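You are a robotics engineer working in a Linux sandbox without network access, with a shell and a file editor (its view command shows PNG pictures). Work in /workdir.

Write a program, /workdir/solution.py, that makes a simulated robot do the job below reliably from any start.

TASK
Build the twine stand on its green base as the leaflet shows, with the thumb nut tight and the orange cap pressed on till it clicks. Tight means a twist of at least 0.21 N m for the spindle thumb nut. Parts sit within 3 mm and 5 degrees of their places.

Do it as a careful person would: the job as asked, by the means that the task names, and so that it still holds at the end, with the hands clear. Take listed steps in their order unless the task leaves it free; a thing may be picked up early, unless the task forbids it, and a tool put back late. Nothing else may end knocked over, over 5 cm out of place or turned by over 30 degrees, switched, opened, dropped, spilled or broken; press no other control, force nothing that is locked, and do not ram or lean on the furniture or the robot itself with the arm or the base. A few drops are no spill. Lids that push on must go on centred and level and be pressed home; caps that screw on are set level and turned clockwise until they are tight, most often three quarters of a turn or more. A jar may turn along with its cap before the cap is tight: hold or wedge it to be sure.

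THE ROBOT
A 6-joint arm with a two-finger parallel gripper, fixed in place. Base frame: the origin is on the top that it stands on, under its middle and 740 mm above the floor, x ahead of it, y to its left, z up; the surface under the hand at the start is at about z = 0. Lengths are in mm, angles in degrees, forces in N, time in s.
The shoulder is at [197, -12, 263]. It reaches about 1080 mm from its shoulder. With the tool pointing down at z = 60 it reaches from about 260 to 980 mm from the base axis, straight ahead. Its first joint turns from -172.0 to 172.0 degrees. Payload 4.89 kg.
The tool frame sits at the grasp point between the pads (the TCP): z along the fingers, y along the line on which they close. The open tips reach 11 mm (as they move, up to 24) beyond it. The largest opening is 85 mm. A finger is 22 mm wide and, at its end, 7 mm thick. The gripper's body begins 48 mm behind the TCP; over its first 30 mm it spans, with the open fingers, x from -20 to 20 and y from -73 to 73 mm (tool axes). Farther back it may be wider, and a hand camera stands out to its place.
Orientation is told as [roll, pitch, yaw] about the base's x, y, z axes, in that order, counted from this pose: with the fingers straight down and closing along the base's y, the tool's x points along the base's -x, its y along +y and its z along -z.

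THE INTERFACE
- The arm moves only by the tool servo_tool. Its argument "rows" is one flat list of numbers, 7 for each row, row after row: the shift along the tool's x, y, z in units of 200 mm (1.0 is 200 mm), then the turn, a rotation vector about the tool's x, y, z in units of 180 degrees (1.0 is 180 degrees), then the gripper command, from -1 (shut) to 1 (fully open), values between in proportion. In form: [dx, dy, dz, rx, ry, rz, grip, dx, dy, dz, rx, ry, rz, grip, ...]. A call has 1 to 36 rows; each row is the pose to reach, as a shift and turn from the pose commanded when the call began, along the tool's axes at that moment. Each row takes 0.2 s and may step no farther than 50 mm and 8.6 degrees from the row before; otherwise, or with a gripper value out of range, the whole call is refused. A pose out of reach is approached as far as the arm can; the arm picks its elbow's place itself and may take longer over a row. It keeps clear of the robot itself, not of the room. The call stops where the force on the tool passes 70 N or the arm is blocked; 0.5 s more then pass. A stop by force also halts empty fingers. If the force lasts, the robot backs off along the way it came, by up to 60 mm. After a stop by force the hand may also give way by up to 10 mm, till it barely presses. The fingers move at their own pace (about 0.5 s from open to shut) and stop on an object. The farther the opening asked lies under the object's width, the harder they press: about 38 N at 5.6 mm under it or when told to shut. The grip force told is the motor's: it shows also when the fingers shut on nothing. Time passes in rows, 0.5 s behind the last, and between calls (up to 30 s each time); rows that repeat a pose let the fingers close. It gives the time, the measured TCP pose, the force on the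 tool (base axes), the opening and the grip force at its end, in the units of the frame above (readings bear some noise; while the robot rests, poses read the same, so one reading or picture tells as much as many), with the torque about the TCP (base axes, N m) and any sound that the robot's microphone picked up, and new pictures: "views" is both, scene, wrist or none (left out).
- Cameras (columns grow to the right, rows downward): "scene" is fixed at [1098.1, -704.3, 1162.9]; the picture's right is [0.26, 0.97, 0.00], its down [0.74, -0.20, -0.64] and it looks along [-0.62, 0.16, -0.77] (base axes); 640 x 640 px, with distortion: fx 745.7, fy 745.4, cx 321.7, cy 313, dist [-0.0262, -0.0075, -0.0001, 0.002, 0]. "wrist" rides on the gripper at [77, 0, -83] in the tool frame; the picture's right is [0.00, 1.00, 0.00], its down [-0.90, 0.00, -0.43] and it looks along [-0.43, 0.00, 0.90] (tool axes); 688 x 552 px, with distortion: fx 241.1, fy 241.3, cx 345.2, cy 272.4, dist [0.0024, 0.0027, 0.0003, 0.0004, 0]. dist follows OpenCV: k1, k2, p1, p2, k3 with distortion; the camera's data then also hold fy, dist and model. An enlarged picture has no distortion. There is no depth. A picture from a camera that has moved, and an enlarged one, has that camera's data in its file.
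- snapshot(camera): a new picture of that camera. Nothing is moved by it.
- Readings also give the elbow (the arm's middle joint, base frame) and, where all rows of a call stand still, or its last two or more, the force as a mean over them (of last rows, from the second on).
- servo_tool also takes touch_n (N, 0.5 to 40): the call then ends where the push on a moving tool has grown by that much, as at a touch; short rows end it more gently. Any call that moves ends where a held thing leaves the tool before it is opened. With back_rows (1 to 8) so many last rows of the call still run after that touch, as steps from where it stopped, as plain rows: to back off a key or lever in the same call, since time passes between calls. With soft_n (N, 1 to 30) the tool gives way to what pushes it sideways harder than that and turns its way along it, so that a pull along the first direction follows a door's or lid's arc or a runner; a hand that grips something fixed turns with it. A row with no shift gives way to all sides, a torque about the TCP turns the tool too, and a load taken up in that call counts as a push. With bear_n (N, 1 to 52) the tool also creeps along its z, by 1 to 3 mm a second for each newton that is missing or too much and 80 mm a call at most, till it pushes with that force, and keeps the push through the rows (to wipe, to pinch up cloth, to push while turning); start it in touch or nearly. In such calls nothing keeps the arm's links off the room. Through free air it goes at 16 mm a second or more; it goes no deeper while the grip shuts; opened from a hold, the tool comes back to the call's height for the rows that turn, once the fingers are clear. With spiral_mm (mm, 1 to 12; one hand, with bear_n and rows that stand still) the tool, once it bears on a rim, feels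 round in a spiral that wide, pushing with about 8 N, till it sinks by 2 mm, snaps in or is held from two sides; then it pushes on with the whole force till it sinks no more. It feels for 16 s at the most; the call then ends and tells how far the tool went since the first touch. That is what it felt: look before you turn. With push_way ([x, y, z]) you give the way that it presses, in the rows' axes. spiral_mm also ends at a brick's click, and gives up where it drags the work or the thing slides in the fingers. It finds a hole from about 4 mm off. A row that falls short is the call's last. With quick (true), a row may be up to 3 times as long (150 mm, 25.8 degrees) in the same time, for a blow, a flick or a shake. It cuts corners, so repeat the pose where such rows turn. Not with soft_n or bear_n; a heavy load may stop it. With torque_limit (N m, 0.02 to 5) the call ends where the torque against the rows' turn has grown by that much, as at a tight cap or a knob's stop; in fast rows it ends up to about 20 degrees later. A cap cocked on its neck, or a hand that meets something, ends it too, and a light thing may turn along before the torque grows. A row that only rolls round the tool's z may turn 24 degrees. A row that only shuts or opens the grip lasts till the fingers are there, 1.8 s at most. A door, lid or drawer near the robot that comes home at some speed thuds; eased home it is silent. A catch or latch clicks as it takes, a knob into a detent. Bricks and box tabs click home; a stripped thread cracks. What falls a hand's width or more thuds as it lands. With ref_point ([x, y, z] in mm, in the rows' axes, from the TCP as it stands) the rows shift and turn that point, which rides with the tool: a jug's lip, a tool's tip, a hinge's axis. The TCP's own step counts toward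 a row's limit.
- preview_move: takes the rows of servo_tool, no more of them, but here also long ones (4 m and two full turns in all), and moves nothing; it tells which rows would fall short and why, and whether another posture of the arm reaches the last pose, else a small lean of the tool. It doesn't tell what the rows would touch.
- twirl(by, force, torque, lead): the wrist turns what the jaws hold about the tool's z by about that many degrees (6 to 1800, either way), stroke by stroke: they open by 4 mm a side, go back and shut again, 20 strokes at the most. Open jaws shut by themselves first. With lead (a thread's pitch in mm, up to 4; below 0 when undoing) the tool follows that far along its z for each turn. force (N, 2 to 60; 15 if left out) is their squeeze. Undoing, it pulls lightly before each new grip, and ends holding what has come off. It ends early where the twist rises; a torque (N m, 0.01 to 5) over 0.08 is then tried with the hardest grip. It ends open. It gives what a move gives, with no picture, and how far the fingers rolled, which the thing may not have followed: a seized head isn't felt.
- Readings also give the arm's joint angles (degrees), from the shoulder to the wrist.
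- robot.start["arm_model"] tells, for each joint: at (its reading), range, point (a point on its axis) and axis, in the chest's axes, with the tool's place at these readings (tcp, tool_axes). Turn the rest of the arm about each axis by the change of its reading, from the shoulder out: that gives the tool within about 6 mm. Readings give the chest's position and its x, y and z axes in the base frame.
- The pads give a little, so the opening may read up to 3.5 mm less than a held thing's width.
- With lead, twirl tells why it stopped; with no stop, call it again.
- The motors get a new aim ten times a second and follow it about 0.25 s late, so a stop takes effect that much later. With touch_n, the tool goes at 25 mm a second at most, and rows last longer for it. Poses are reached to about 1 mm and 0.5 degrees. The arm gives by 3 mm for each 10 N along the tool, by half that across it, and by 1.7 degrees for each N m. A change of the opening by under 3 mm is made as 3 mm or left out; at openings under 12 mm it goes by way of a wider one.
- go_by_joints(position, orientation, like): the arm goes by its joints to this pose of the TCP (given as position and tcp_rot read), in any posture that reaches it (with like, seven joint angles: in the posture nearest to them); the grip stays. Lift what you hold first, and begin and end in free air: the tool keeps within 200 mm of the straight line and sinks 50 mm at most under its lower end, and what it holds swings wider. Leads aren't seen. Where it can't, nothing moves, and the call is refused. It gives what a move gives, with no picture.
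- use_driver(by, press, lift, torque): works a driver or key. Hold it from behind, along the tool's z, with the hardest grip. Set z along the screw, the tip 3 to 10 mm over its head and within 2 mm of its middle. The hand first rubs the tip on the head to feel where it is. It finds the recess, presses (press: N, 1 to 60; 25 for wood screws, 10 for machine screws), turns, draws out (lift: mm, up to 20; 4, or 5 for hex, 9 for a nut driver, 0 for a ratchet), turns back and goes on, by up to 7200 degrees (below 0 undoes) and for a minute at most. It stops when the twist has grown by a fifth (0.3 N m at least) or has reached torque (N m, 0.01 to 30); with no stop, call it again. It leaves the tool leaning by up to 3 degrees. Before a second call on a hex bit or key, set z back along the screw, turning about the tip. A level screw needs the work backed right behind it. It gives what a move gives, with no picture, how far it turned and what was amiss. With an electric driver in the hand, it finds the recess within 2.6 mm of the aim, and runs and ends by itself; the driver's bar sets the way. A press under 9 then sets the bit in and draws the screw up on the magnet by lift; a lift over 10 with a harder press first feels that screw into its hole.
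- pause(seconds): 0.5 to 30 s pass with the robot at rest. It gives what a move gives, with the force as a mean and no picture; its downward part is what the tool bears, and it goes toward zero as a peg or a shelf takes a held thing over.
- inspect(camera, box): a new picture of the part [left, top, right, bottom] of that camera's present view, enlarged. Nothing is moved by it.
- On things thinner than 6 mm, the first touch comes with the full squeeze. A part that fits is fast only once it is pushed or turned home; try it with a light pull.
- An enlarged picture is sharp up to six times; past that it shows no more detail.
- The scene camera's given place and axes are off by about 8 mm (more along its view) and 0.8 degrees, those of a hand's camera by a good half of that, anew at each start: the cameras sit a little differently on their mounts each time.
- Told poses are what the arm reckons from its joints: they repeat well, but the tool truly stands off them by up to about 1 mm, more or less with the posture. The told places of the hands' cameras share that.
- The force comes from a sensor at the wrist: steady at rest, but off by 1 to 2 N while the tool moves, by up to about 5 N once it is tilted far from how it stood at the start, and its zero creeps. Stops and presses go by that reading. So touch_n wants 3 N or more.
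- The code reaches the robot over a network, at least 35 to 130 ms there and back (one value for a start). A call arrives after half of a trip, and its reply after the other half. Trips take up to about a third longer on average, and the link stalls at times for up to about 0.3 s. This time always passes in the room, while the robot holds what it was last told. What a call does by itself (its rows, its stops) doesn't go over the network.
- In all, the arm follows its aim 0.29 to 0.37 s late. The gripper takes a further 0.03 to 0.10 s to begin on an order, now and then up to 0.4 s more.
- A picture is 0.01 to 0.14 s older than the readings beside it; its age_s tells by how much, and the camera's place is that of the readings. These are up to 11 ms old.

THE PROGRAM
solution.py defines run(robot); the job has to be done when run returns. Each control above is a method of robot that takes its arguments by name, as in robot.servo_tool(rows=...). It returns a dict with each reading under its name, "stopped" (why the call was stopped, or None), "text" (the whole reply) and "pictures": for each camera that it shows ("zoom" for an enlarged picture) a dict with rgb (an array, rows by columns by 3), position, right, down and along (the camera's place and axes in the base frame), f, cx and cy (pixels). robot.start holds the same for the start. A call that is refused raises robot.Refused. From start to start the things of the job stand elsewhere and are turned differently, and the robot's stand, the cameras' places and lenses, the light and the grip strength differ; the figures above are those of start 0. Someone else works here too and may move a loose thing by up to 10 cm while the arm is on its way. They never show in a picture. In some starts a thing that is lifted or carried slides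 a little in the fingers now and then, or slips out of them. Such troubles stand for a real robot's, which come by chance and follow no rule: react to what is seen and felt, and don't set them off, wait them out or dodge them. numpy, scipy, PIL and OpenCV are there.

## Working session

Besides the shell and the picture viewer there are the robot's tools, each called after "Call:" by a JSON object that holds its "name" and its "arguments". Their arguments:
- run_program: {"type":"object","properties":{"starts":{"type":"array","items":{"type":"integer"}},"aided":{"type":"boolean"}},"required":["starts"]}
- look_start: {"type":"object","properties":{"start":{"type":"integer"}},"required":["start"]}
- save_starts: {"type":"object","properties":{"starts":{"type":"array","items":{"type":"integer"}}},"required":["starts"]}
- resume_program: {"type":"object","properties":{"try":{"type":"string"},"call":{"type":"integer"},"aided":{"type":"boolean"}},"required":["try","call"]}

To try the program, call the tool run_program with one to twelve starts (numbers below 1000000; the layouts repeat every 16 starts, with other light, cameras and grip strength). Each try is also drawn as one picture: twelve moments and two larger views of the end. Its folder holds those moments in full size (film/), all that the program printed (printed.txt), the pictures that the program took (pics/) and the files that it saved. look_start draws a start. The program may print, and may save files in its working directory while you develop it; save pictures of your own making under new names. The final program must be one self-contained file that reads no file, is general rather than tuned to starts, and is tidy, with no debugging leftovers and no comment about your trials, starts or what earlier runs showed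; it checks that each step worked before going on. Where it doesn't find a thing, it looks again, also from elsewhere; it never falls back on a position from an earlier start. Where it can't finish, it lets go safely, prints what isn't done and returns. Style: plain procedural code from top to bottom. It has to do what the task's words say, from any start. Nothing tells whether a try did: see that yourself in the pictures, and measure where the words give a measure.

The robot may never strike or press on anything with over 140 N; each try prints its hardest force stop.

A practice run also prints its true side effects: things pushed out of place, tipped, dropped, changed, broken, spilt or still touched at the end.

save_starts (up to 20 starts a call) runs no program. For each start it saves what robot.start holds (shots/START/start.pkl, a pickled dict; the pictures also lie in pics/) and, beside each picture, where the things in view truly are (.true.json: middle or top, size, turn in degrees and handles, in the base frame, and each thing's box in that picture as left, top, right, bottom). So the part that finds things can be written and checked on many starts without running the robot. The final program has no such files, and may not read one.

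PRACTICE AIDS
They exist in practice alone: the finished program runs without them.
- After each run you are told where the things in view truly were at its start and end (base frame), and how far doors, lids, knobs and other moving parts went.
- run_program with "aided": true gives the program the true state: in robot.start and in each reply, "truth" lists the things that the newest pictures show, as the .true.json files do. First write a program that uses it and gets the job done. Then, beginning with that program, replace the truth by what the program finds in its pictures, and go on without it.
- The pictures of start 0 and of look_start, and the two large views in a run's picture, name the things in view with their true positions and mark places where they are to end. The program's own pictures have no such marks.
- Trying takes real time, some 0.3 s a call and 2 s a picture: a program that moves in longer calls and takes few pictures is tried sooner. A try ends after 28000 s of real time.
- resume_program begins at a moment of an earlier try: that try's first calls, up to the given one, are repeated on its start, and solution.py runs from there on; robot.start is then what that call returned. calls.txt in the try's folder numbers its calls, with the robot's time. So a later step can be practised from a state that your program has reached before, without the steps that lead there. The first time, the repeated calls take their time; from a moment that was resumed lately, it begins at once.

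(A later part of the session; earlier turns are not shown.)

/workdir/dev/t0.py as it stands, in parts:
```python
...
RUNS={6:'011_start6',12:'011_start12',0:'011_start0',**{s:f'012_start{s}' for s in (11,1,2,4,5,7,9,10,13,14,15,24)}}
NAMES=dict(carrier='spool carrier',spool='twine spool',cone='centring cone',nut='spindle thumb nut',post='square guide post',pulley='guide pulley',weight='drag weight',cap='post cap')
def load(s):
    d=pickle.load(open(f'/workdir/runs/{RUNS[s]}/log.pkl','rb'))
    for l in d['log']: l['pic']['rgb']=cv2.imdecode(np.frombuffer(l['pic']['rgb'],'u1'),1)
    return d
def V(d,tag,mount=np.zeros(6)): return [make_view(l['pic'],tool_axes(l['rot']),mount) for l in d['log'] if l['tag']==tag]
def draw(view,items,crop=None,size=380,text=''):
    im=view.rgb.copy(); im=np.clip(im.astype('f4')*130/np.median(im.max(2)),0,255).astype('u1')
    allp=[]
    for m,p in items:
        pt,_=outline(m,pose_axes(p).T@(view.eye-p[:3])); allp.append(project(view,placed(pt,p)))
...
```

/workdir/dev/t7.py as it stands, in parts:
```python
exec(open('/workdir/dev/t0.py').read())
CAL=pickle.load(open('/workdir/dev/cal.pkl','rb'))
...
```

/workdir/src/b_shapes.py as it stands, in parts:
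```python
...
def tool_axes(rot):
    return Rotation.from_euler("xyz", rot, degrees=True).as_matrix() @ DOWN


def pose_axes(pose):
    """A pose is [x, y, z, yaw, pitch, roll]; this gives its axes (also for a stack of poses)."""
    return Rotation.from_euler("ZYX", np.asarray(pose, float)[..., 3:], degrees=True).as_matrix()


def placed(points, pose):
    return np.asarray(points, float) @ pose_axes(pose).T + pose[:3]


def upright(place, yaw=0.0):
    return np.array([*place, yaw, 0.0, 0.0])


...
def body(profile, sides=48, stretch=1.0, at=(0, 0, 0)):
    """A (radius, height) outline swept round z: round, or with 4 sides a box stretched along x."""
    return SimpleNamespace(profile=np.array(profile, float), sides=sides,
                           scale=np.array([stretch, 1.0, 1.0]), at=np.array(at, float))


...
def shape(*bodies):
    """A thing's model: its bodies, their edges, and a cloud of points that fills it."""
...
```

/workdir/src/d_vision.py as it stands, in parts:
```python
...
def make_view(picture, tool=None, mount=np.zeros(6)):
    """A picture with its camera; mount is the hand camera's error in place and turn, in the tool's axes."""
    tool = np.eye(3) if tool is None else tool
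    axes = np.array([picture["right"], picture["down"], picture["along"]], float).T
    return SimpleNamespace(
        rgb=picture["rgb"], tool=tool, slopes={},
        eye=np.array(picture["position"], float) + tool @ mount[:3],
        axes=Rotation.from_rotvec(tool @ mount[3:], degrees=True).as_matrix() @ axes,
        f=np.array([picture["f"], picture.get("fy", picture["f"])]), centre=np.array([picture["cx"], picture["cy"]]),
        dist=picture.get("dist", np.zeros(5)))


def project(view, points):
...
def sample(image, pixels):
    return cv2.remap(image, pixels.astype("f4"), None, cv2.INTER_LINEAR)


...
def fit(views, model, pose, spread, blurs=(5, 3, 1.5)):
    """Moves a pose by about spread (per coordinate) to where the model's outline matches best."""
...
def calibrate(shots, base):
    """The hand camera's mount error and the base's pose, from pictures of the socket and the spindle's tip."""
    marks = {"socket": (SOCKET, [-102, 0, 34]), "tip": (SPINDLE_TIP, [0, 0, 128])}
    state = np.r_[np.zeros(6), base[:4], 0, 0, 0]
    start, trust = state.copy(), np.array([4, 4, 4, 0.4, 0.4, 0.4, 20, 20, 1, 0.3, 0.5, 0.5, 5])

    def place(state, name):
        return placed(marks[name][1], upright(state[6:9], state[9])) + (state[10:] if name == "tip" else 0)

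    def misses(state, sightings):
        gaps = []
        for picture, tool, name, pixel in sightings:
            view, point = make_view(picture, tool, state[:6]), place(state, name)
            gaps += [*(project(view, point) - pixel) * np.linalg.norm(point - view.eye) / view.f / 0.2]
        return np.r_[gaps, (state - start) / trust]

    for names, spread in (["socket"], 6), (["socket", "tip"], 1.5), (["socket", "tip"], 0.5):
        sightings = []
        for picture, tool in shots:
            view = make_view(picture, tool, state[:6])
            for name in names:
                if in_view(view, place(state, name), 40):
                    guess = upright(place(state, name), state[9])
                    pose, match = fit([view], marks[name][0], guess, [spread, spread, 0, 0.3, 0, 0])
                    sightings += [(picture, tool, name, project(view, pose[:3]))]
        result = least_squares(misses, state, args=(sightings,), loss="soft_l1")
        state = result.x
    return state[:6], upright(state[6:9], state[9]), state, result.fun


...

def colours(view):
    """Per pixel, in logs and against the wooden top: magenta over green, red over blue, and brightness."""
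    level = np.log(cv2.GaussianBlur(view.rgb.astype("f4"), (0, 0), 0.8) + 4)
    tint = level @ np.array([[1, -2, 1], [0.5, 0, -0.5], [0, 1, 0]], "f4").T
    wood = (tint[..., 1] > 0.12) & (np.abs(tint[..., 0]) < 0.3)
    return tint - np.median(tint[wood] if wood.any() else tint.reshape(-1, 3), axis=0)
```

View /workdir/pics/s.png

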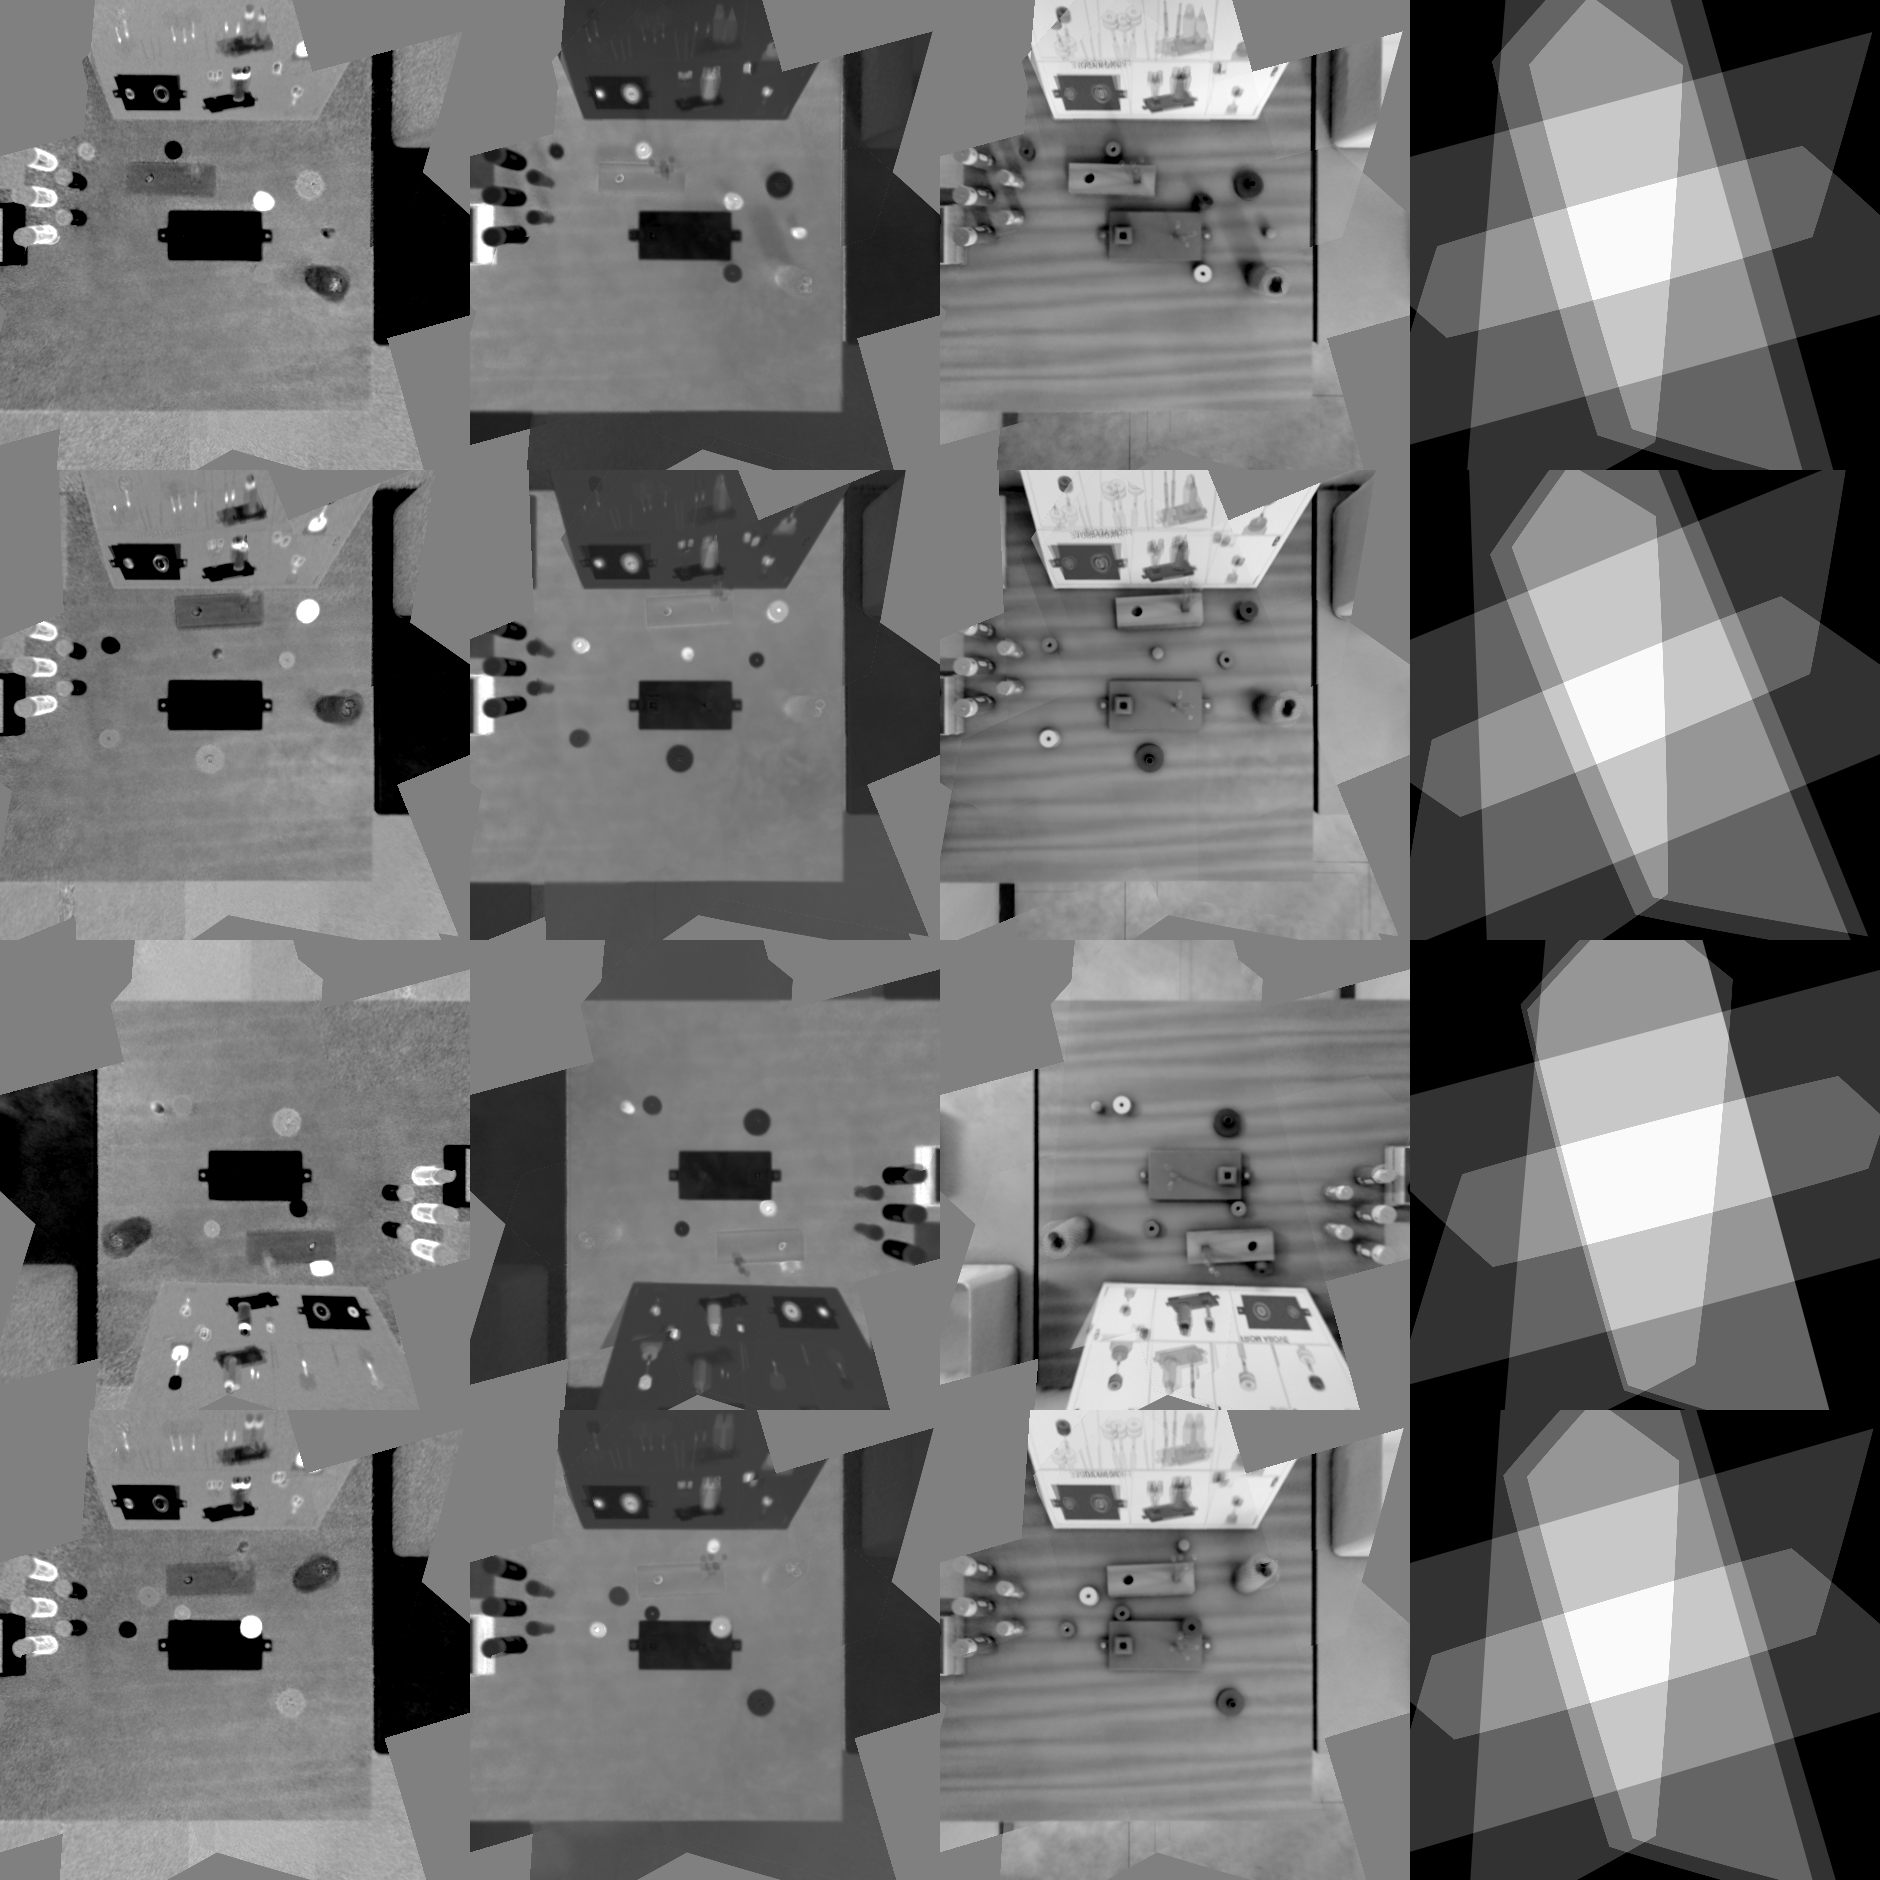

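```bash
cd /workdir; cat > src/c_parts.py <<'E'

def part(model, colour, width, grip, depth, tilts, pin, seat):
    """A part, with its origin at the point where it is gripped, grip above its foot.

    width: across the jaws; depth: how far the fingertips go past that point; tilts: the ways it can lie;
    pin: what it goes on; seat: the height of its foot when it is in place.
    """
    for solid in model:
        solid.at = solid.at - grip * UP
    model = shape(*model)
    return SimpleNamespace(model=model, colour=colour, width=width, grip=grip, depth=depth, tilts=tilts, pin=pin,
                           seat=seat, height=float(model.edges[:, 0, 2].max()) + grip)


# Colours as the function colours() tells them: their middles and how far they stray.
WOOD = (0, -0.02, 0), (0.09, 0.19, 9)
GREEN = (-0.52, -0.41, -0.2), (0.24, 0.17, 0.9)
BEECH = (-0.1, 0, 0.1), (0.055, 0.12, 0.6)
TWINE = (-0.17, -0.02, 0.2), (0.075, 0.15, 0.8)
GREY = (0.07, -0.36, -0.4), (0.12, 0.13, 0.65)
STEEL = (0.05, -0.34, 0.2), (0.12, 0.13, 0.6)
WHITE = (0.03, -0.28, 0.65), (0.12, 0.13, 0.6)
RED = (1.05, 0.25, -0.5), (0.55, 0.35, 9)
BRASS = (-0.75, 0.35, 0), (0.4, 0.3, 9)
ORANGE = (-0.08, 0.45, 0), (0.35, 0.25, 9)

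PARTS = {
    "carrier": part([body([(4.4, 0), (28, 0), (28, 9.4), (9.7, 9.4), (9.7, 15.5), (7.5, 20.8), (5.2, 20.8),
                           (4.4, 20)])], GREY, 56, 5, 3.5, (0, 90, 157, 180), "spindle", 14),
    "spool": part([body([(10, 0), (25, 1.5), (27, 7), (27, 67), (24.2, 72.7), (12.5, 73.2), (12.5, 73.8),
                         (10, 73.8)])], TWINE, 53.5, 60, 14, (0, 90), "spindle", 23.6),
    "cone": part([body([(4.4, 0), (7, 0), (12, 11.4), (18.9, 11.4), (18.9, 23), (5.3, 23), (4.4, 22.1)])],
                 RED, 37.8, 17, 5, (0, 45, 90, 180), "spindle", 87),
    "nut": part([body([(4.3, 0), (9, 0), (9, 4), (14.7, 4), (14.4, 16), (5.1, 16), (4.3, 15.2)])],
                BRASS, 29.3, 10, 5, (0, 90, 180), "spindle", 117),
    "post": part([box(12, 12, 0, 75), body([(0, 75), (4, 75), (4, 108.8), (3, 110), (0, 110)])],
                 STEEL, 12, 64, 12, (0, 90), "socket", 14),
    "pulley": part([body([(4.3, 0), (17.1, 0), (17.1, 4), (12, 7), (17.1, 10), (17.1, 14), (5.1, 14),
                          (4.3, 13.2)])], WHITE, 34, 7, 5.5, (0, 90), "post", 89),
    "weight": part([body([(4.4, 0.3), (14.8, 0.3), (14.8, 10.8), (5.2, 10.8), (4.4, 10)])],
                   GREY, 29.6, 5.5, 4, (0, 90), "post", 103),
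    "cap": part([body([(4.3, 0.5), (11, 0.5), (11, 15.3), (10.5, 16.3), (9, 17.3), (6, 18), (0, 18), (0, 10),
                       (4.3, 10)])], ORANGE, 22, 8, 5.5, (0, 90, 180), "post", 116),
}

# The base's origin lies on the table under the spindle; its x points away from the socket.
SOCKET_AT, TIP_AT = np.array([-102.0, 0, 34]), np.array([0.0, 0, 128])
BASE = shape(box(186, 96, 0, 14, -40), box(23, 24, 0, 4, 64.5), box(23, 24, 0, 4, -144.5),
             body([(6.4, 14), (16, 14), (16, 34), (6.4, 34)], 4, at=(-102, 0, 0)))
SOCKET = shape(body([(6.3, -20), (16.2, -20), (16.2, 0), (7.6, 0), (6.3, -0.6)], 4))
SPINDLE = shape(body([(0, 14), (4, 14), (4, 128), (0, 128)], 12))
SPINDLE_TIP = shape(body([(0, -26), (4, -26), (4, -2.2), (3, 0), (0, 0)]))
BLOCK = shape(box(170, 56, 0, 26))
POST_IN_BLOCK = np.array([50.0, 0, 6])
# A leaflet's board, as points: it rises from its front edge, which runs along y, and leans back towards -x.
LEAFLET = np.array([(-z * 0.577 - back, y, z) for z in range(0, 270, 8) for y in range(-216, 217, 8) for back in (0, 30)])

E
python3 - <<'E'
s=open('/workdir/src/d_vision.py').read()
s=s.replace('rgb=picture["rgb"], tool=tool, slopes={},','rgb=picture["rgb"], slopes={}, colours=None, rows=None,')
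s=s.replace('"socket": (SOCKET, [-102, 0, 34]), "tip": (SPINDLE_TIP, [0, 0, 128])','"socket": (SOCKET, SOCKET_AT), "tip": (SPINDLE_TIP, TIP_AT)')
a=s.index('def colours')
s=s[:a]+'''def colours(view):
    """Per pixel, in logs and against the wooden top: magenta over green, red over blue, and brightness."""
    if view.colours is None:
        level = np.log(cv2.GaussianBlur(view.rgb.astype("f4"), (0, 0), 1) + 4)
        tint = level @ np.array([[1, -2, 1], [0.5, 0, -0.5], [0, 1, 0]], "f4").T
        wood = (tint[..., 1] > 0.12) & (np.abs(tint[..., 0]) < 0.3)
        wood[view.rows or len(wood):] = False
        view.colours = tint - np.median(tint[wood] if wood.any() else tint.reshape(-1, 3), axis=0)
    return view.colours


def likeness(view, *wanted):
    """Per pixel: how like one of these colours it is, 0 to 1."""
    return np.max([1 / (1 + np.sum(((colours(view) - np.float32(middle)) / np.float32(stray)) ** 2, -1) ** 3)
                   for middle, stray in wanted], axis=0)


def grid(centre, half, cell, height):
    steps = np.arange(-(half // cell), half // cell + 1) * cell
    x, y = np.meshgrid(steps + centre[0], steps + centre[1])
    return np.stack([x, y, np.full(x.shape, float(height))], -1)


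def plan_map(views, points, *wanted):
    """How like those colours the grid's points look, as a mean over the views; and how many views show them."""
    total, count = 0, 0
    for view in views:
        pixel, clear = project(view, points), np.ones(view.rgb.shape[:2], "f4")[:view.rows]
        total, count = total + sample(likeness(view, *wanted)[:view.rows], pixel), count + sample(clear, pixel)
    return total / np.maximum(count, 1), count


def mean_over(image, mask):
    return cv2.filter2D(image, -1, mask.astype("f4") / mask.sum(), borderType=cv2.BORDER_CONSTANT)


def spot(views, colour, size, height, centre, half, shun=()):
    """The best place for a patch of that colour with table round it: its match, and its pose at that height.

    size is a disc's (diameter,) or a rectangle's (length, width); places near those in shun are passed over.
    """
    cell = 2 if max(size) < 100 else 4
    points = grid(centre, half + max(size) / 2, cell, height)
    like, _ = plan_map(views, points, colour)
    ground, _ = plan_map(views, points, *(other for other in (WOOD, BEECH, GREEN) if other != colour))
    allowed = np.linalg.norm(points[..., :2] - centre[:2], axis=-1) < half
    for place in shun:
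        allowed &= np.linalg.norm(points[..., :2] - place[:2], axis=-1) > 30
    offsets, best = grid((0, 0), max(size) * 0.6 + 16, cell, 0), (-1, None)
    for yaw in range(0, 180, 4) if len(size) == 2 else [0]:
        local = np.abs(offsets @ pose_axes(upright((0, 0, 0), yaw)))[..., :2]
        out = np.max(local - np.array(size) / 2, -1) if len(size) == 2 else np.linalg.norm(local, axis=-1) - size[0] / 2
        core, ring = out < -1, (out > 2) & (out < 12)
        match = allowed * mean_over(like, core) * mean_over(ground * (1 - like), ring)
        if match.max() > best[0]:
            best = float(match.max()), upright(points.reshape(-1, 3)[match.argmax()], yaw)
    return best


def find_leaflets(views, centre):
    """The poses of the leaflets' front edges: long white strips with bare table before them."""
    points, offsets = grid(centre, 700, 5, 3), grid((0, 0), 240, 5, 0)
    (white, _), (wood, count) = plan_map(views, points, WHITE), plan_map(views, points, WOOD, BEECH)
    matches, yaws = [], np.arange(0, 360, 3)
    for yaw in yaws:
        x, y, _ = np.moveaxis(offsets @ pose_axes(upright((0, 0, 0), yaw)), -1, 0)
        strip = np.abs(y) < 210
        board = mean_over(white - wood, strip & (x < 0) & (x > -15))
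        matches += [board + mean_over(wood - white, (np.abs(y) < 230) & (x > -15) & (x < 15) & ~(strip & (x < 0)))]
    match, turn, found = np.max(matches, 0) / 2, yaws[np.argmax(matches, 0)], []
    while match.max() > 0.4:
        found += [upright(points.reshape(-1, 3)[match.argmax()] * [1, 1, 0], turn.flat[match.argmax()])]
        match[np.linalg.norm(points - found[-1][:3], axis=-1) < 350] = 0
    return found


def resting_poses(item, place):
    """The ways in which a part may lie with its middle over place, which is on the ground."""
    for tilt in item.tilts:
        for yaw in range(0, 360, 30) if tilt % 180 else [0]:
            pose = np.array([0.0, 0, 0, yaw, tilt, 0])
            points = placed(item.model.edges[:, 0], pose)
            pose[:3] = place - [*(points.min(0) + points.max(0))[:2] / 2, points[:, 2].min()]
            yield pose


def fit_resting(views, item, place):
    """How a part lies near place, and how well that matches the close views."""
    def spread(pose, size):
        return [size, size, size / 4, 3 * size * bool(pose[4] % 180), 0, 0]

    rough = [fit(views, item.model, pose, spread(pose, 3), (5,)) for pose in resting_poses(item, place)]
    rough = rough[:1] + sorted(rough[1:], key=lambda found: -found[1])[:3]
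    fine = [fit(views, item.model, pose, spread(pose, 1), (3, 1.5)) for pose, _ in rough]
    return max(fine, key=lambda found: found[1] + 0.02 * (found[0][4] == 0))

'''
open('/workdir/src/d_vision.py','w').write(s)
s=open('/workdir/dev/t0.py').read()
s=s.replace("def V(d,tag,mount=np.zeros(6)): return [make_view(l['pic'],tool_axes(l['rot']),mount) for l in d['log'] if l['tag']==tag]","""def V(d,tag,mount=np.zeros(6)):
    vs=[make_view(l['pic'],tool_axes(l['rot']),mount) for l in d['log'] if l['tag']==tag]
    if tag in ('survey','over'):
        for v in vs: v.rows=290
    return vs""")
open('/workdir/dev/t0.py','w').write(s)
E
cat > dev/t8.py <<'E'
exec(open('/workdir/dev/t0.py').read())
CAL=pickle.load(open('/workdir/dev/cal.pkl','rb'))
for s in RUNS:
    d=load(s); mount,b,_=CAL[s]; c=placed([-40,0,0],b)
    W=V(d,'survey',mount)+V(d,'over',mount); out=[]; t=time.time()
    for n,full in [*NAMES.items(),('block','drilled beech block')]:
        if n=='post': continue
        a=(BEECH,(170,56),26) if n=='block' else (PARTS[n].colour,(PARTS[n].width,),{'spool':55,'carrier':9}.get(n,PARTS[n].height-3))
        m,p=spot(W,*a,c,460); m2,p2=spot(W,*a,c,460,[p] if n!='block' else [placed([x,0,0],p)+[0,y,0] for x in range(-160,161,20) for y in (-30,0,30)])
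        T=d['truth'].get(full); e=np.linalg.norm(p[:2]-T['centre'][:2]) if T else -1
        out.append('%s %.2f/%.2f e%.0f'%(n,m,m2,e))
    t1=time.time()-t;t=time.time();L=find_leaflets(W,c)
    print(s,' | '.join(out),'%.1f %.1f'%(t1,time.time()-t)); T=d['truth'].get('twine stand leaflet')
    print('     ',[np.round([*placed([-96,0,0],p)[:2],p[3]]).tolist() for p in L],T and (T['centre'],T['yaw']))
E
python3 dev/t8.py
```

```text
6 carrier 0.65/0.28 e2 | spool 0.49/0.42 e5 | cone 0.69/0.10 e4 | nut 0.87/0.33 e3 | pulley 0.87/0.55 e2 | weight 0.82/0.68 e2 | cap 0.77/0.35 e1 | block 0.70/0.22 e4 9.0 1.5
      [[724.0, -514.0, 90.0], [704.0, 273.0, 270.0], [354.0, 273.0, 270.0]] ([723.0, -516.0, 133.0], 178.0)
12 carrier 0.73/0.24 e3 | spool 0.49/0.31 e6 | cone 0.67/0.13 e9 | nut 0.65/0.23 e2 | pulley 0.90/0.58 e1 | weight 0.83/0.46 e2 | cap 0.77/0.31 e1 | block 0.68/0.23 e2 8.4 1.5
      [[716.0, -519.0, 93.0], [316.0, 273.0, 270.0], [696.0, 278.0, 270.0]] ([716.0, -520.0, 133.0], -179.0)
0 carrier 0.78/0.25 e1 | spool 0.54/0.46 e8 | cone 0.77/0.11 e1 | nut 0.86/0.33 e1 | pulley 0.92/0.60 e1 | weight 0.80/0.49 e1 | cap 0.87/0.35 e2 | block 0.72/0.29 e3 7.7 1.1
      [[16.0, -731.0, 42.0], [385.0, 6.0, 225.0], [655.0, -264.0, 225.0], [650.0, -750.0, 135.0]] ([13.0, -724.0, 133.0], 133.0)
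11 carrier 0.70/0.26 e1 | spool 0.56/0.46 e26 | cone 0.55/0.09 e3 | nut 0.71/0.35 e1 | pulley 0.89/0.56 e2 | weight 0.89/0.39 e1 | cap 0.71/0.22 e5 | block 0.69/0.26 e5 7.9 1.1
      [[864.0, 113.0, 273.0], [759.0, -674.0, 90.0], [1164.0, -669.0, 90.0]] ([854.0, 114.0, 133.0], 1.0)
1 carrier 0.79/0.25 e1 | spool 0.50/0.34 e9 | cone 0.84/0.10 e0 | nut 0.89/0.37 e1 | pulley 0.84/0.56 e1 | weight 0.72/0.64 e1 | cap 0.69/0.27 e2 | block 0.67/0.32 e5 7.1 1.1
      [[694.0, -513.0, 87.0], [719.0, 279.0, 270.0], [349.0, 274.0, 270.0], [1090.0, -42.0, 180.0]] ([683.0, -512.0, 133.0], 178.0)
2 carrier 0.86/0.25 e1 | spool 0.50/0.46 e9 | cone 0.69/0.14 e2 | nut 0.79/0.25 e1 | pulley 0.88/0.58 e1 | weight 0.84/0.53 e1 | cap 0.86/0.30 e1 | block 0.72/0.25 e5 7.2 1.1
      [[576.0, -578.0, 90.0], [526.0, 229.0, 270.0], [388.0, -717.0, 165.0], [805.0, -705.0, 33.0], [992.0, -272.0, 180.0]] ([565.0, -577.0, 133.0], 180.0)
4 carrier 0.77/0.23 e3 | spool 0.50/0.46 e22 | cone 0.66/0.13 e2 | nut 0.84/0.33 e3 | pulley 0.91/0.60 e2 | weight 0.83/0.54 e1 | cap 0.81/0.37 e4 | block 0.72/0.29 e5 7.3 1.1
      [[30.0, -776.0, 45.0], [390.0, 0.0, 225.0], [640.0, -250.0, 225.0], [665.0, -736.0, 135.0]] ([27.0, -772.0, 133.0], 135.0)
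5 carrier 0.69/0.25 e1 | spool 0.50/0.44 e7 | cone 0.67/0.12 e1 | nut 0.84/0.35 e2 | pulley 0.78/0.46 e2 | weight 0.87/0.50 e1 | cap 0.72/0.16 e7 | block 0.78/0.28 e2 7.5 1.1
      [[600.0, -514.0, 90.0], [330.0, 273.0, 270.0], [690.0, 278.0, 270.0], [1091.0, -78.0, 180.0]] ([591.0, -514.0, 133.0], 178.0)
7 carrier 0.80/0.22 e2 | spool 0.47/0.33 e17 | cone 0.66/0.14 e2 | nut 0.69/0.31 e1 | pulley 0.91/0.55 e2 | weight 0.78/0.38 e1 | cap 0.82/0.10 e5 | block 0.72/0.22 e5 7.1 1.1
      [[945.0, 358.0, 273.0], [464.0, -63.0, 0.0], [900.0, -424.0, 90.0], [464.0, 287.0, 0.0], [1315.0, -338.0, 93.0], [1295.0, 373.0, 273.0]] ([933.0, 357.0, 133.0], 3.0)
9 carrier 0.75/0.26 e3 | spool 0.51/0.38 e8 | cone 0.74/0.08 e1 | nut 0.76/0.18 e2 | pulley 0.82/0.56 e2 | weight 0.84/0.68 e3 | cap 0.78/0.35 e3 | block 0.69/0.26 e2 7.5 1.0
      [[670.0, -522.0, 90.0], [695.0, 280.0, 270.0], [1086.0, -61.0, 180.0]] ([665.0, -526.0, 133.0], -180.0)
10 carrier 0.82/0.26 e1 | spool 0.54/0.52 e24 | cone 0.63/0.09 e4 | nut 0.84/0.41 e1 | pulley 0.91/0.57 e1 | weight 0.82/0.49 e1 | cap 0.81/0.29 e2 | block 0.71/0.28 e1 7.2 1.1
      [[675.0, -528.0, 90.0], [695.0, 279.0, 270.0], [345.0, 274.0, 270.0], [1091.0, -247.0, 180.0]] ([665.0, -527.0, 133.0], 180.0)
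13 carrier 0.82/0.26 e1 | spool 0.54/0.36 e6 | cone 0.78/0.08 e0 | nut 0.72/0.36 e2 | pulley 0.89/0.60 e1 | weight 0.86/0.64 e1 | cap 0.79/0.33 e2 | block 0.74/0.26 e1 7.2 1.3
      [[740.0, -514.0, 93.0], [710.0, 278.0, 270.0], [360.0, 273.0, 270.0], [1091.0, -48.0, 180.0]] ([745.0, -512.0, 133.0], -178.0)
14 carrier 0.80/0.25 e2 | spool 0.54/0.45 e6 | cone 0.81/0.10 e1 | nut 0.87/0.39 e1 | pulley 0.91/0.60 e1 | weight 0.88/0.48 e1 | cap 0.88/0.28 e1 | block 0.78/0.26 e4 7.5 1.1
      [[679.0, -508.0, 90.0], [629.0, 279.0, 270.0], [901.0, -635.0, 30.0], [1090.0, -67.0, 180.0], [264.0, 274.0, 273.0]] ([668.0, -506.0, 133.0], 180.0)
15 carrier 0.79/0.25 e2 | spool 0.50/0.43 e7 | cone 0.73/0.16 e2 | nut 0.33/0.20 e287 | pulley 0.91/0.58 e0 | weight 0.86/0.48 e2 | cap 0.73/0.23 e3 | block 0.74/0.24 e3 7.3 1.1
      [[668.0, -473.0, 90.0], [593.0, 279.0, 270.0], [243.0, 274.0, 270.0], [906.0, -593.0, 36.0], [476.0, -607.0, 165.0]] ([652.0, -472.0, 133.0], -180.0)
24 carrier 0.83/0.25 e1 | spool 0.52/0.35 e4 | cone 0.80/0.11 e1 | nut 0.85/0.40 e2 | pulley 0.91/0.50 e1 | weight 0.88/0.56 e1 | cap 0.87/0.23 e1 | block 0.76/0.23 e3 7.2 1.1
      [[610.0, -484.0, 90.0], [710.0, 278.0, 270.0], [345.0, 273.0, 270.0]] ([603.0, -483.0, 133.0], -179.0)
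```

```bash
cd /workdir; python3 - <<'E'
import pickle,numpy as np,glob
np.set_printoptions(precision=1,suppress=True,linewidth=200)
for s in (0,1,2,3,7,11,16,27,43):
    d=pickle.load(open(f'shots/{s}/start.pkl','rb'))
    print(s,d['chest position'],d['position'],d['tcp_rot'],d['joint angles'],d['elbow'])
print(d.keys()); print(d['arm_model'])
d=pickle.load(open(f'shots/0/start.pkl','rb'));print(d['arm_model'])
E
cat runs/009_start3/printed.txt | cut -c1-330 | tail -30
```

```text
0 [-0.1, -0.0, 263.0] [146.2, -553.4, 388.9] [0.0, 0.0, 0.0] [-95.0, 7.5, 0.0, 90.3, 97.8, 90.0, -95.0] [62.1, -56.0, 684.0]
1 [-0.8, 0.2, 262.9] [604.8, -30.3, 355.5] [0.2, -0.1, -0.1] [-17.5, 6.4, 0.0, 96.5, 102.9, 89.8, -17.4] [107.1, -8.1, 685.1]
2 [0.2, -0.0, 263.0] [264.1, -422.9, 350.0] [0.0, 0.0, 0.0] [-80.8, -4.1, 0.0, 108.1, 104.0, 90.0, -80.8] [62.0, 31.1, 686.9]
3 [-0.9, -0.1, 263.1] [399.2, -421.2, 360.4] [0.0, 0.0, 0.0] [-65.5, 5.6, 0.0, 96.7, 102.3, 90.0, -65.4] [82.9, -34.7, 686.1]
7 [0.1, -0.1, 262.9] [364.6, 361.7, 349.1] [0.0, 0.0, 0.0] [33.5, -3.6, 0.0, 107.7, 104.1, 90.0, 33.4] [34.0, -9.0, 686.9]
11 [0.2, 0.0, 263.0] [127.4, 56.0, 352.8] [-22.6, 32.4, 14.1] [13.2, -41.2, 0.0, 129.5, 56.2, 113.1, -0.9] [-213.9, -56.9, 582.9]
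16 [0.2, 0.0, 263.0] [105.8, -435.1, 353.5] [0.0, 0.0, 0.0] [-101.8, -8.9, 0.0, 111.8, 102.9, 90.0, -101.8] [80.0, 63.1, 683.1]
27 [-0.2, -0.1, 262.8] [127.2, 55.9, 352.3] [-22.7, 32.3, 14.1] [13.3, -41.3, 0.0, 129.5, 56.2, 113.1, -0.7] [-214.2, -57.9, 581.9]
43 [-0.0, -0.0, 262.9] [349.4, 169.0, 298.3] [0.0, 0.0, 0.0] [6.7, -23.3, 0.0, 130.1, 106.8, 90.0, 6.7] [-108.0, -13.1, 653.1]
dict_keys(['stopped', 'text', 'clock', 'position', 'tcp_rot', 'force', 'wrist_torque', 'width', 'grip_force', 'joint angles', 'elbow', 'chest position', 'chest axes', 'pictures', 'arm_model'])
{'at': [6.71, -23.31, 0.0, 130.08, 106.8, 90.01, 6.69], 'range': [[-170.0, 170.0], [-95.0, 112.0], [0.0, 0.0], [2.0, 164.0], [-66.0, 273.0], [-170.0, 170.0], [-175.0, 175.0]], 'point': [[60.0, 0.0, 0.0], [43.9, 137.1, 0.0], [43.9, 137.1, 0.0], [-107.8, -12.7, 390.4], [264.9, 31.1, 277.2], [250.1, 157.3, 277.2], [349.5, 169.0, 177.3]], 'axis': [[0.0, 0.0, 1.0], [-0.1168, 0.9932, 0.0], [0.0, 0.0, 0.0], [-0.1168, 0.9932, 0.0], [0.1168, -0.9932, 0.0], [-0.9932, -0.1168, -0.0004], [0.0004, -0.0001, -1.0]], 'slides': [False, False, False, False, False, False, False], 'tcp': [349.5, 168.9, 35.2], 'tool_axes': [[-1.0, -0.0003, -0.0004], [-0.0003, 1.0, -0.0001], [0.0004, -0.0001, -1.0]]}
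{'at': [-95.0, 7.52, 0.0, 90.3, 97.83, 90.01, -95.0], 'range': [[-170.0, 170.0], [-95.0, 112.0], [0.0, 0.0], [2.0, 164.0], [-66.0, 273.0], [-170.0, 170.0], [-175.0, 175.0]], 'point': [[60.0, 0.0, 0.0], [197.5, -12.0, 0.0], [197.5, -12.0, 0.0], [62.1, -56.0, 421.4], [28.3, -442.9, 368.1], [154.8, -453.9, 368.1], [146.0, -553.6, 268.1]], 'axis': [[0.0, 0.0, 1.0], [0.9962, -0.0872, 0.0], [0.0, 0.0, 0.0], [0.9962, -0.0872, 0.0], [-0.9962, 0.0872, 0.0], [0.0872, 0.9962, -0.0003], [-0.0002, -0.0003, -1.0]], 'slides': [False, False, False, False, False, False, False], 'tcp': [146.0, -553.6, 126.1], 'tool_axes': [[-1.0, 0.0001, 0.0002], [0.0001, 1.0, -0.0003], [-0.0002, -0.0003, -1.0]]}
over | t: 281.2; p: [602.0, -187.2, 114.3]; r: [0.2, 0.0, 0.1]; force: [0.5, 0.0, -0.7]; mean force: [0.56, -0.38, -1.12]; tq: [-0.03, 0.07, 0.02]; width: 12.0; gf: 28.0 | 
   truth ('square guide post', [601.0, -187.0, 94.0], 180.0, 0)
in | t: 284.9; p: [602.5, -187.7, 89.9]; r: [0.2, 0.0, 0.1]; force: [-0.1, 0.4, 1.2]; tq: [-0.09, -0.05, 0.03]; width: 12.0; gf: 27.6; stopped in row 15: the force on the tool changed by as much as was asked; the commanded pose now lies on the row's line, as far along as the tool got | STOP
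   truth ('square guide post', [602.0, -188.0, 69.0], 180.0, 0)
bear | t: 286.5; p: [602.9, -187.9, 89.8]; r: [0.3, 0.2, 0.1]; force: [-2.6, 1.9, 12.7]; mean force: [-2.33, 1.84, 10.98]; tq: [0.01, 0.13, 0.02]; width: 12.0; gf: 27.7 | 
   truth ('square guide post', [602.0, -188.0, 69.0], 180.0, 0)
open | t: 289.0; p: [602.8, -187.8, 89.9]; r: [0.2, 0.0, 0.1]; force: [-0.1, 0.4, 0.6]; mean force: [-0.2, 0.53, 0.73]; tq: [-0.09, -0.03, 0.03]; width: 30.4; gf: 0.0 | 
   truth ('square guide post', [602.0, -187.0, 69.0], 180.0, 0)
down | t: 297.7; p: [412.6, -430.0, 20.8]; r: [-0.2, -0.2, 0.2]; force: [-0.7, -0.4, 3.5]; tq: [0.16, -0.02, 0.02]; width: 50.4; gf: 0.8 | 
grip | t: 298.8; p: [412.8, -430.2, 23.3]; r: [0.0, -0.1, 0.2]; force: [-1.2, 2.8, 11.9]; mean force: [-1.02, 2.24, 9.66]; tq: [-0.01, 0.06, 0.01]; width: 34.0; gf: 27.4 | 
lift | t: 300.8; p: [412.0, -429.2, 210.0]; r: [0.0, -0.1, 0.2]; force: [-1.0, 0.3, -0.8]; tq: [-0.05, -0.13, 0.01]; width: 34.0; gf: 28.5 | 
over | t: 304.8; p: [601.3, -186.5, 147.2]; r: [0.0, -0.1, 0.2]; force: [0.0, 0.4, 0.3]; mean force: [0.44, 0.14, -0.22]; tq: [-0.07, -0.03, 0.03]; width: 34.0; gf: 27.8 | 
in | t: 309.3; p: [601.4, -187.0, 112.3]; r: [-0.1, -0.1, 0.2]; force: [-0.3, 0.2, 1.3]; tq: [-0.05, -0.04, 0.03]; width: 34.0; gf: 27.9; stopped in row 20: the force on the tool changed by as much as was asked; the commanded pose now lies on the row's line, as far along as the tool got | STOP
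   truth ('guide pulley', [602.0, -187.0, 96.0], -86.0, 0)
open | t: 310.9; p: [601.4, -186.9, 112.3]; r: [-0.1, -0.1, 0.2]; force: [-0.2, 0.0, 0.4]; mean force: [-0.11, 0.2, 0.5]; tq: [0.0, -0.04, 0.03]; width: 50.0; gf: 0.1 | 
   truth ('guide pulley', [602.0, -187.0, 96.0], -86.0, 0)
down | t: 317.8; p: [782.4, -338.6, 26.0]; r: [-0.3, -0.2, -0.3]; force: [-0.3, 0.4, 0.4]; tq: [-0.08, -0.04, 0.02]; width: 46.0; gf: 0.1 | 
grip | t: 319.6; p: [782.4, -338.6, 25.9]; r: [-0.3, -0.2, -0.3]; force: [0.1, 0.6, 0.7]; mean force: [-0.06, 0.51, 0.52]; tq: [-0.09, 0.0, 0.03]; width: 29.6; gf: 27.4 | 
lift | t: 321.6; p: [782.2, -338.6, 215.8]; r: [-0.3, -0.2, -0.3]; force: [-0.7, 0.8, -1.7]; tq: [-0.13, -0.09, 0.0]; width: 29.6; gf: 27.9 | 
over | t: 325.1; p: [601.7, -187.3, 153.6]; r: [-0.3, -0.2, -0.3]; force: [-0.2, -0.3, 0.5]; mean force: [0.14, -0.32, -0.04]; tq: [0.02, -0.03, 0.02]; width: 29.6; gf: 27.7 | 
in | t: 328.8; p: [601.9, -187.7, 129.0]; r: [-0.3, -0.1, -0.3]; force: [-0.2, 1.4, 0.7]; tq: [-0.23, -0.02, 0.03]; width: 29.6; gf: 27.4; stopped in row 15: the force on the tool changed by as much as was asked; the commanded pose now lies on the row's line, as far along as the tool got | STOP
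   truth ('drag weight', [603.0, -188.0, 109.0], 127.0, 0)
open | t: 330.4; p: [601.9, -187.7, 129.0]; r: [-0.3, -0.2, -0.3]; force: [-0.1, 1.2, 0.3]; mean force: [-0.04, 1.17, 0.25]; tq: [-0.21, -0.03, 0.03]; width: 45.6; gf: 0.1 | 
   truth ('drag weight', [603.0, -187.0, 109.0], 127.0, 0)
down | t: 337.8; p: [455.4, -244.7, 26.7]; r: [0.1, 0.1, 0.2]; force: [-0.3, 0.5, 0.4]; tq: [-0.08, -0.04, 0.03]; width: 37.6; gf: 0.1 | 
grip | t: 339.3; p: [455.4, -244.7, 26.6]; r: [0.1, 0.1, 0.2]; force: [-0.3, 0.4, 0.6]; mean force: [-0.2, 0.4, 0.51]; tq: [-0.05, -0.04, 0.03]; width: 22.0; gf: 28.1 | 
lift | t: 341.3; p: [455.2, -244.3, 214.7]; r: [0.1, 0.1, 0.2]; force: [0.5, -0.1, -0.6]; tq: [-0.01, 0.07, 0.02]; width: 22.0; gf: 27.7 | 
over | t: 344.5; p: [602.6, -186.7, 155.3]; r: [0.1, 0.1, 0.2]; force: [-0.1, 0.1, 1.1]; mean force: [0.17, -0.09, 0.55]; tq: [-0.03, -0.03, 0.01]; width: 22.0; gf: 27.7 | 
in | t: 348.3; p: [602.7, -187.1, 142.8]; r: [0.1, 0.1, 0.2]; force: [-0.3, 0.0, 1.8]; tq: [-0.01, -0.03, 0.03]; width: 22.0; gf: 27.6; stopped in row 16: the force on the tool changed by as much as was asked; the commanded pose now lies on the row's line, as far along as the tool got | STOP
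   truth ('post cap', [602.0, -187.0, 125.0], 143.0, 0)
```

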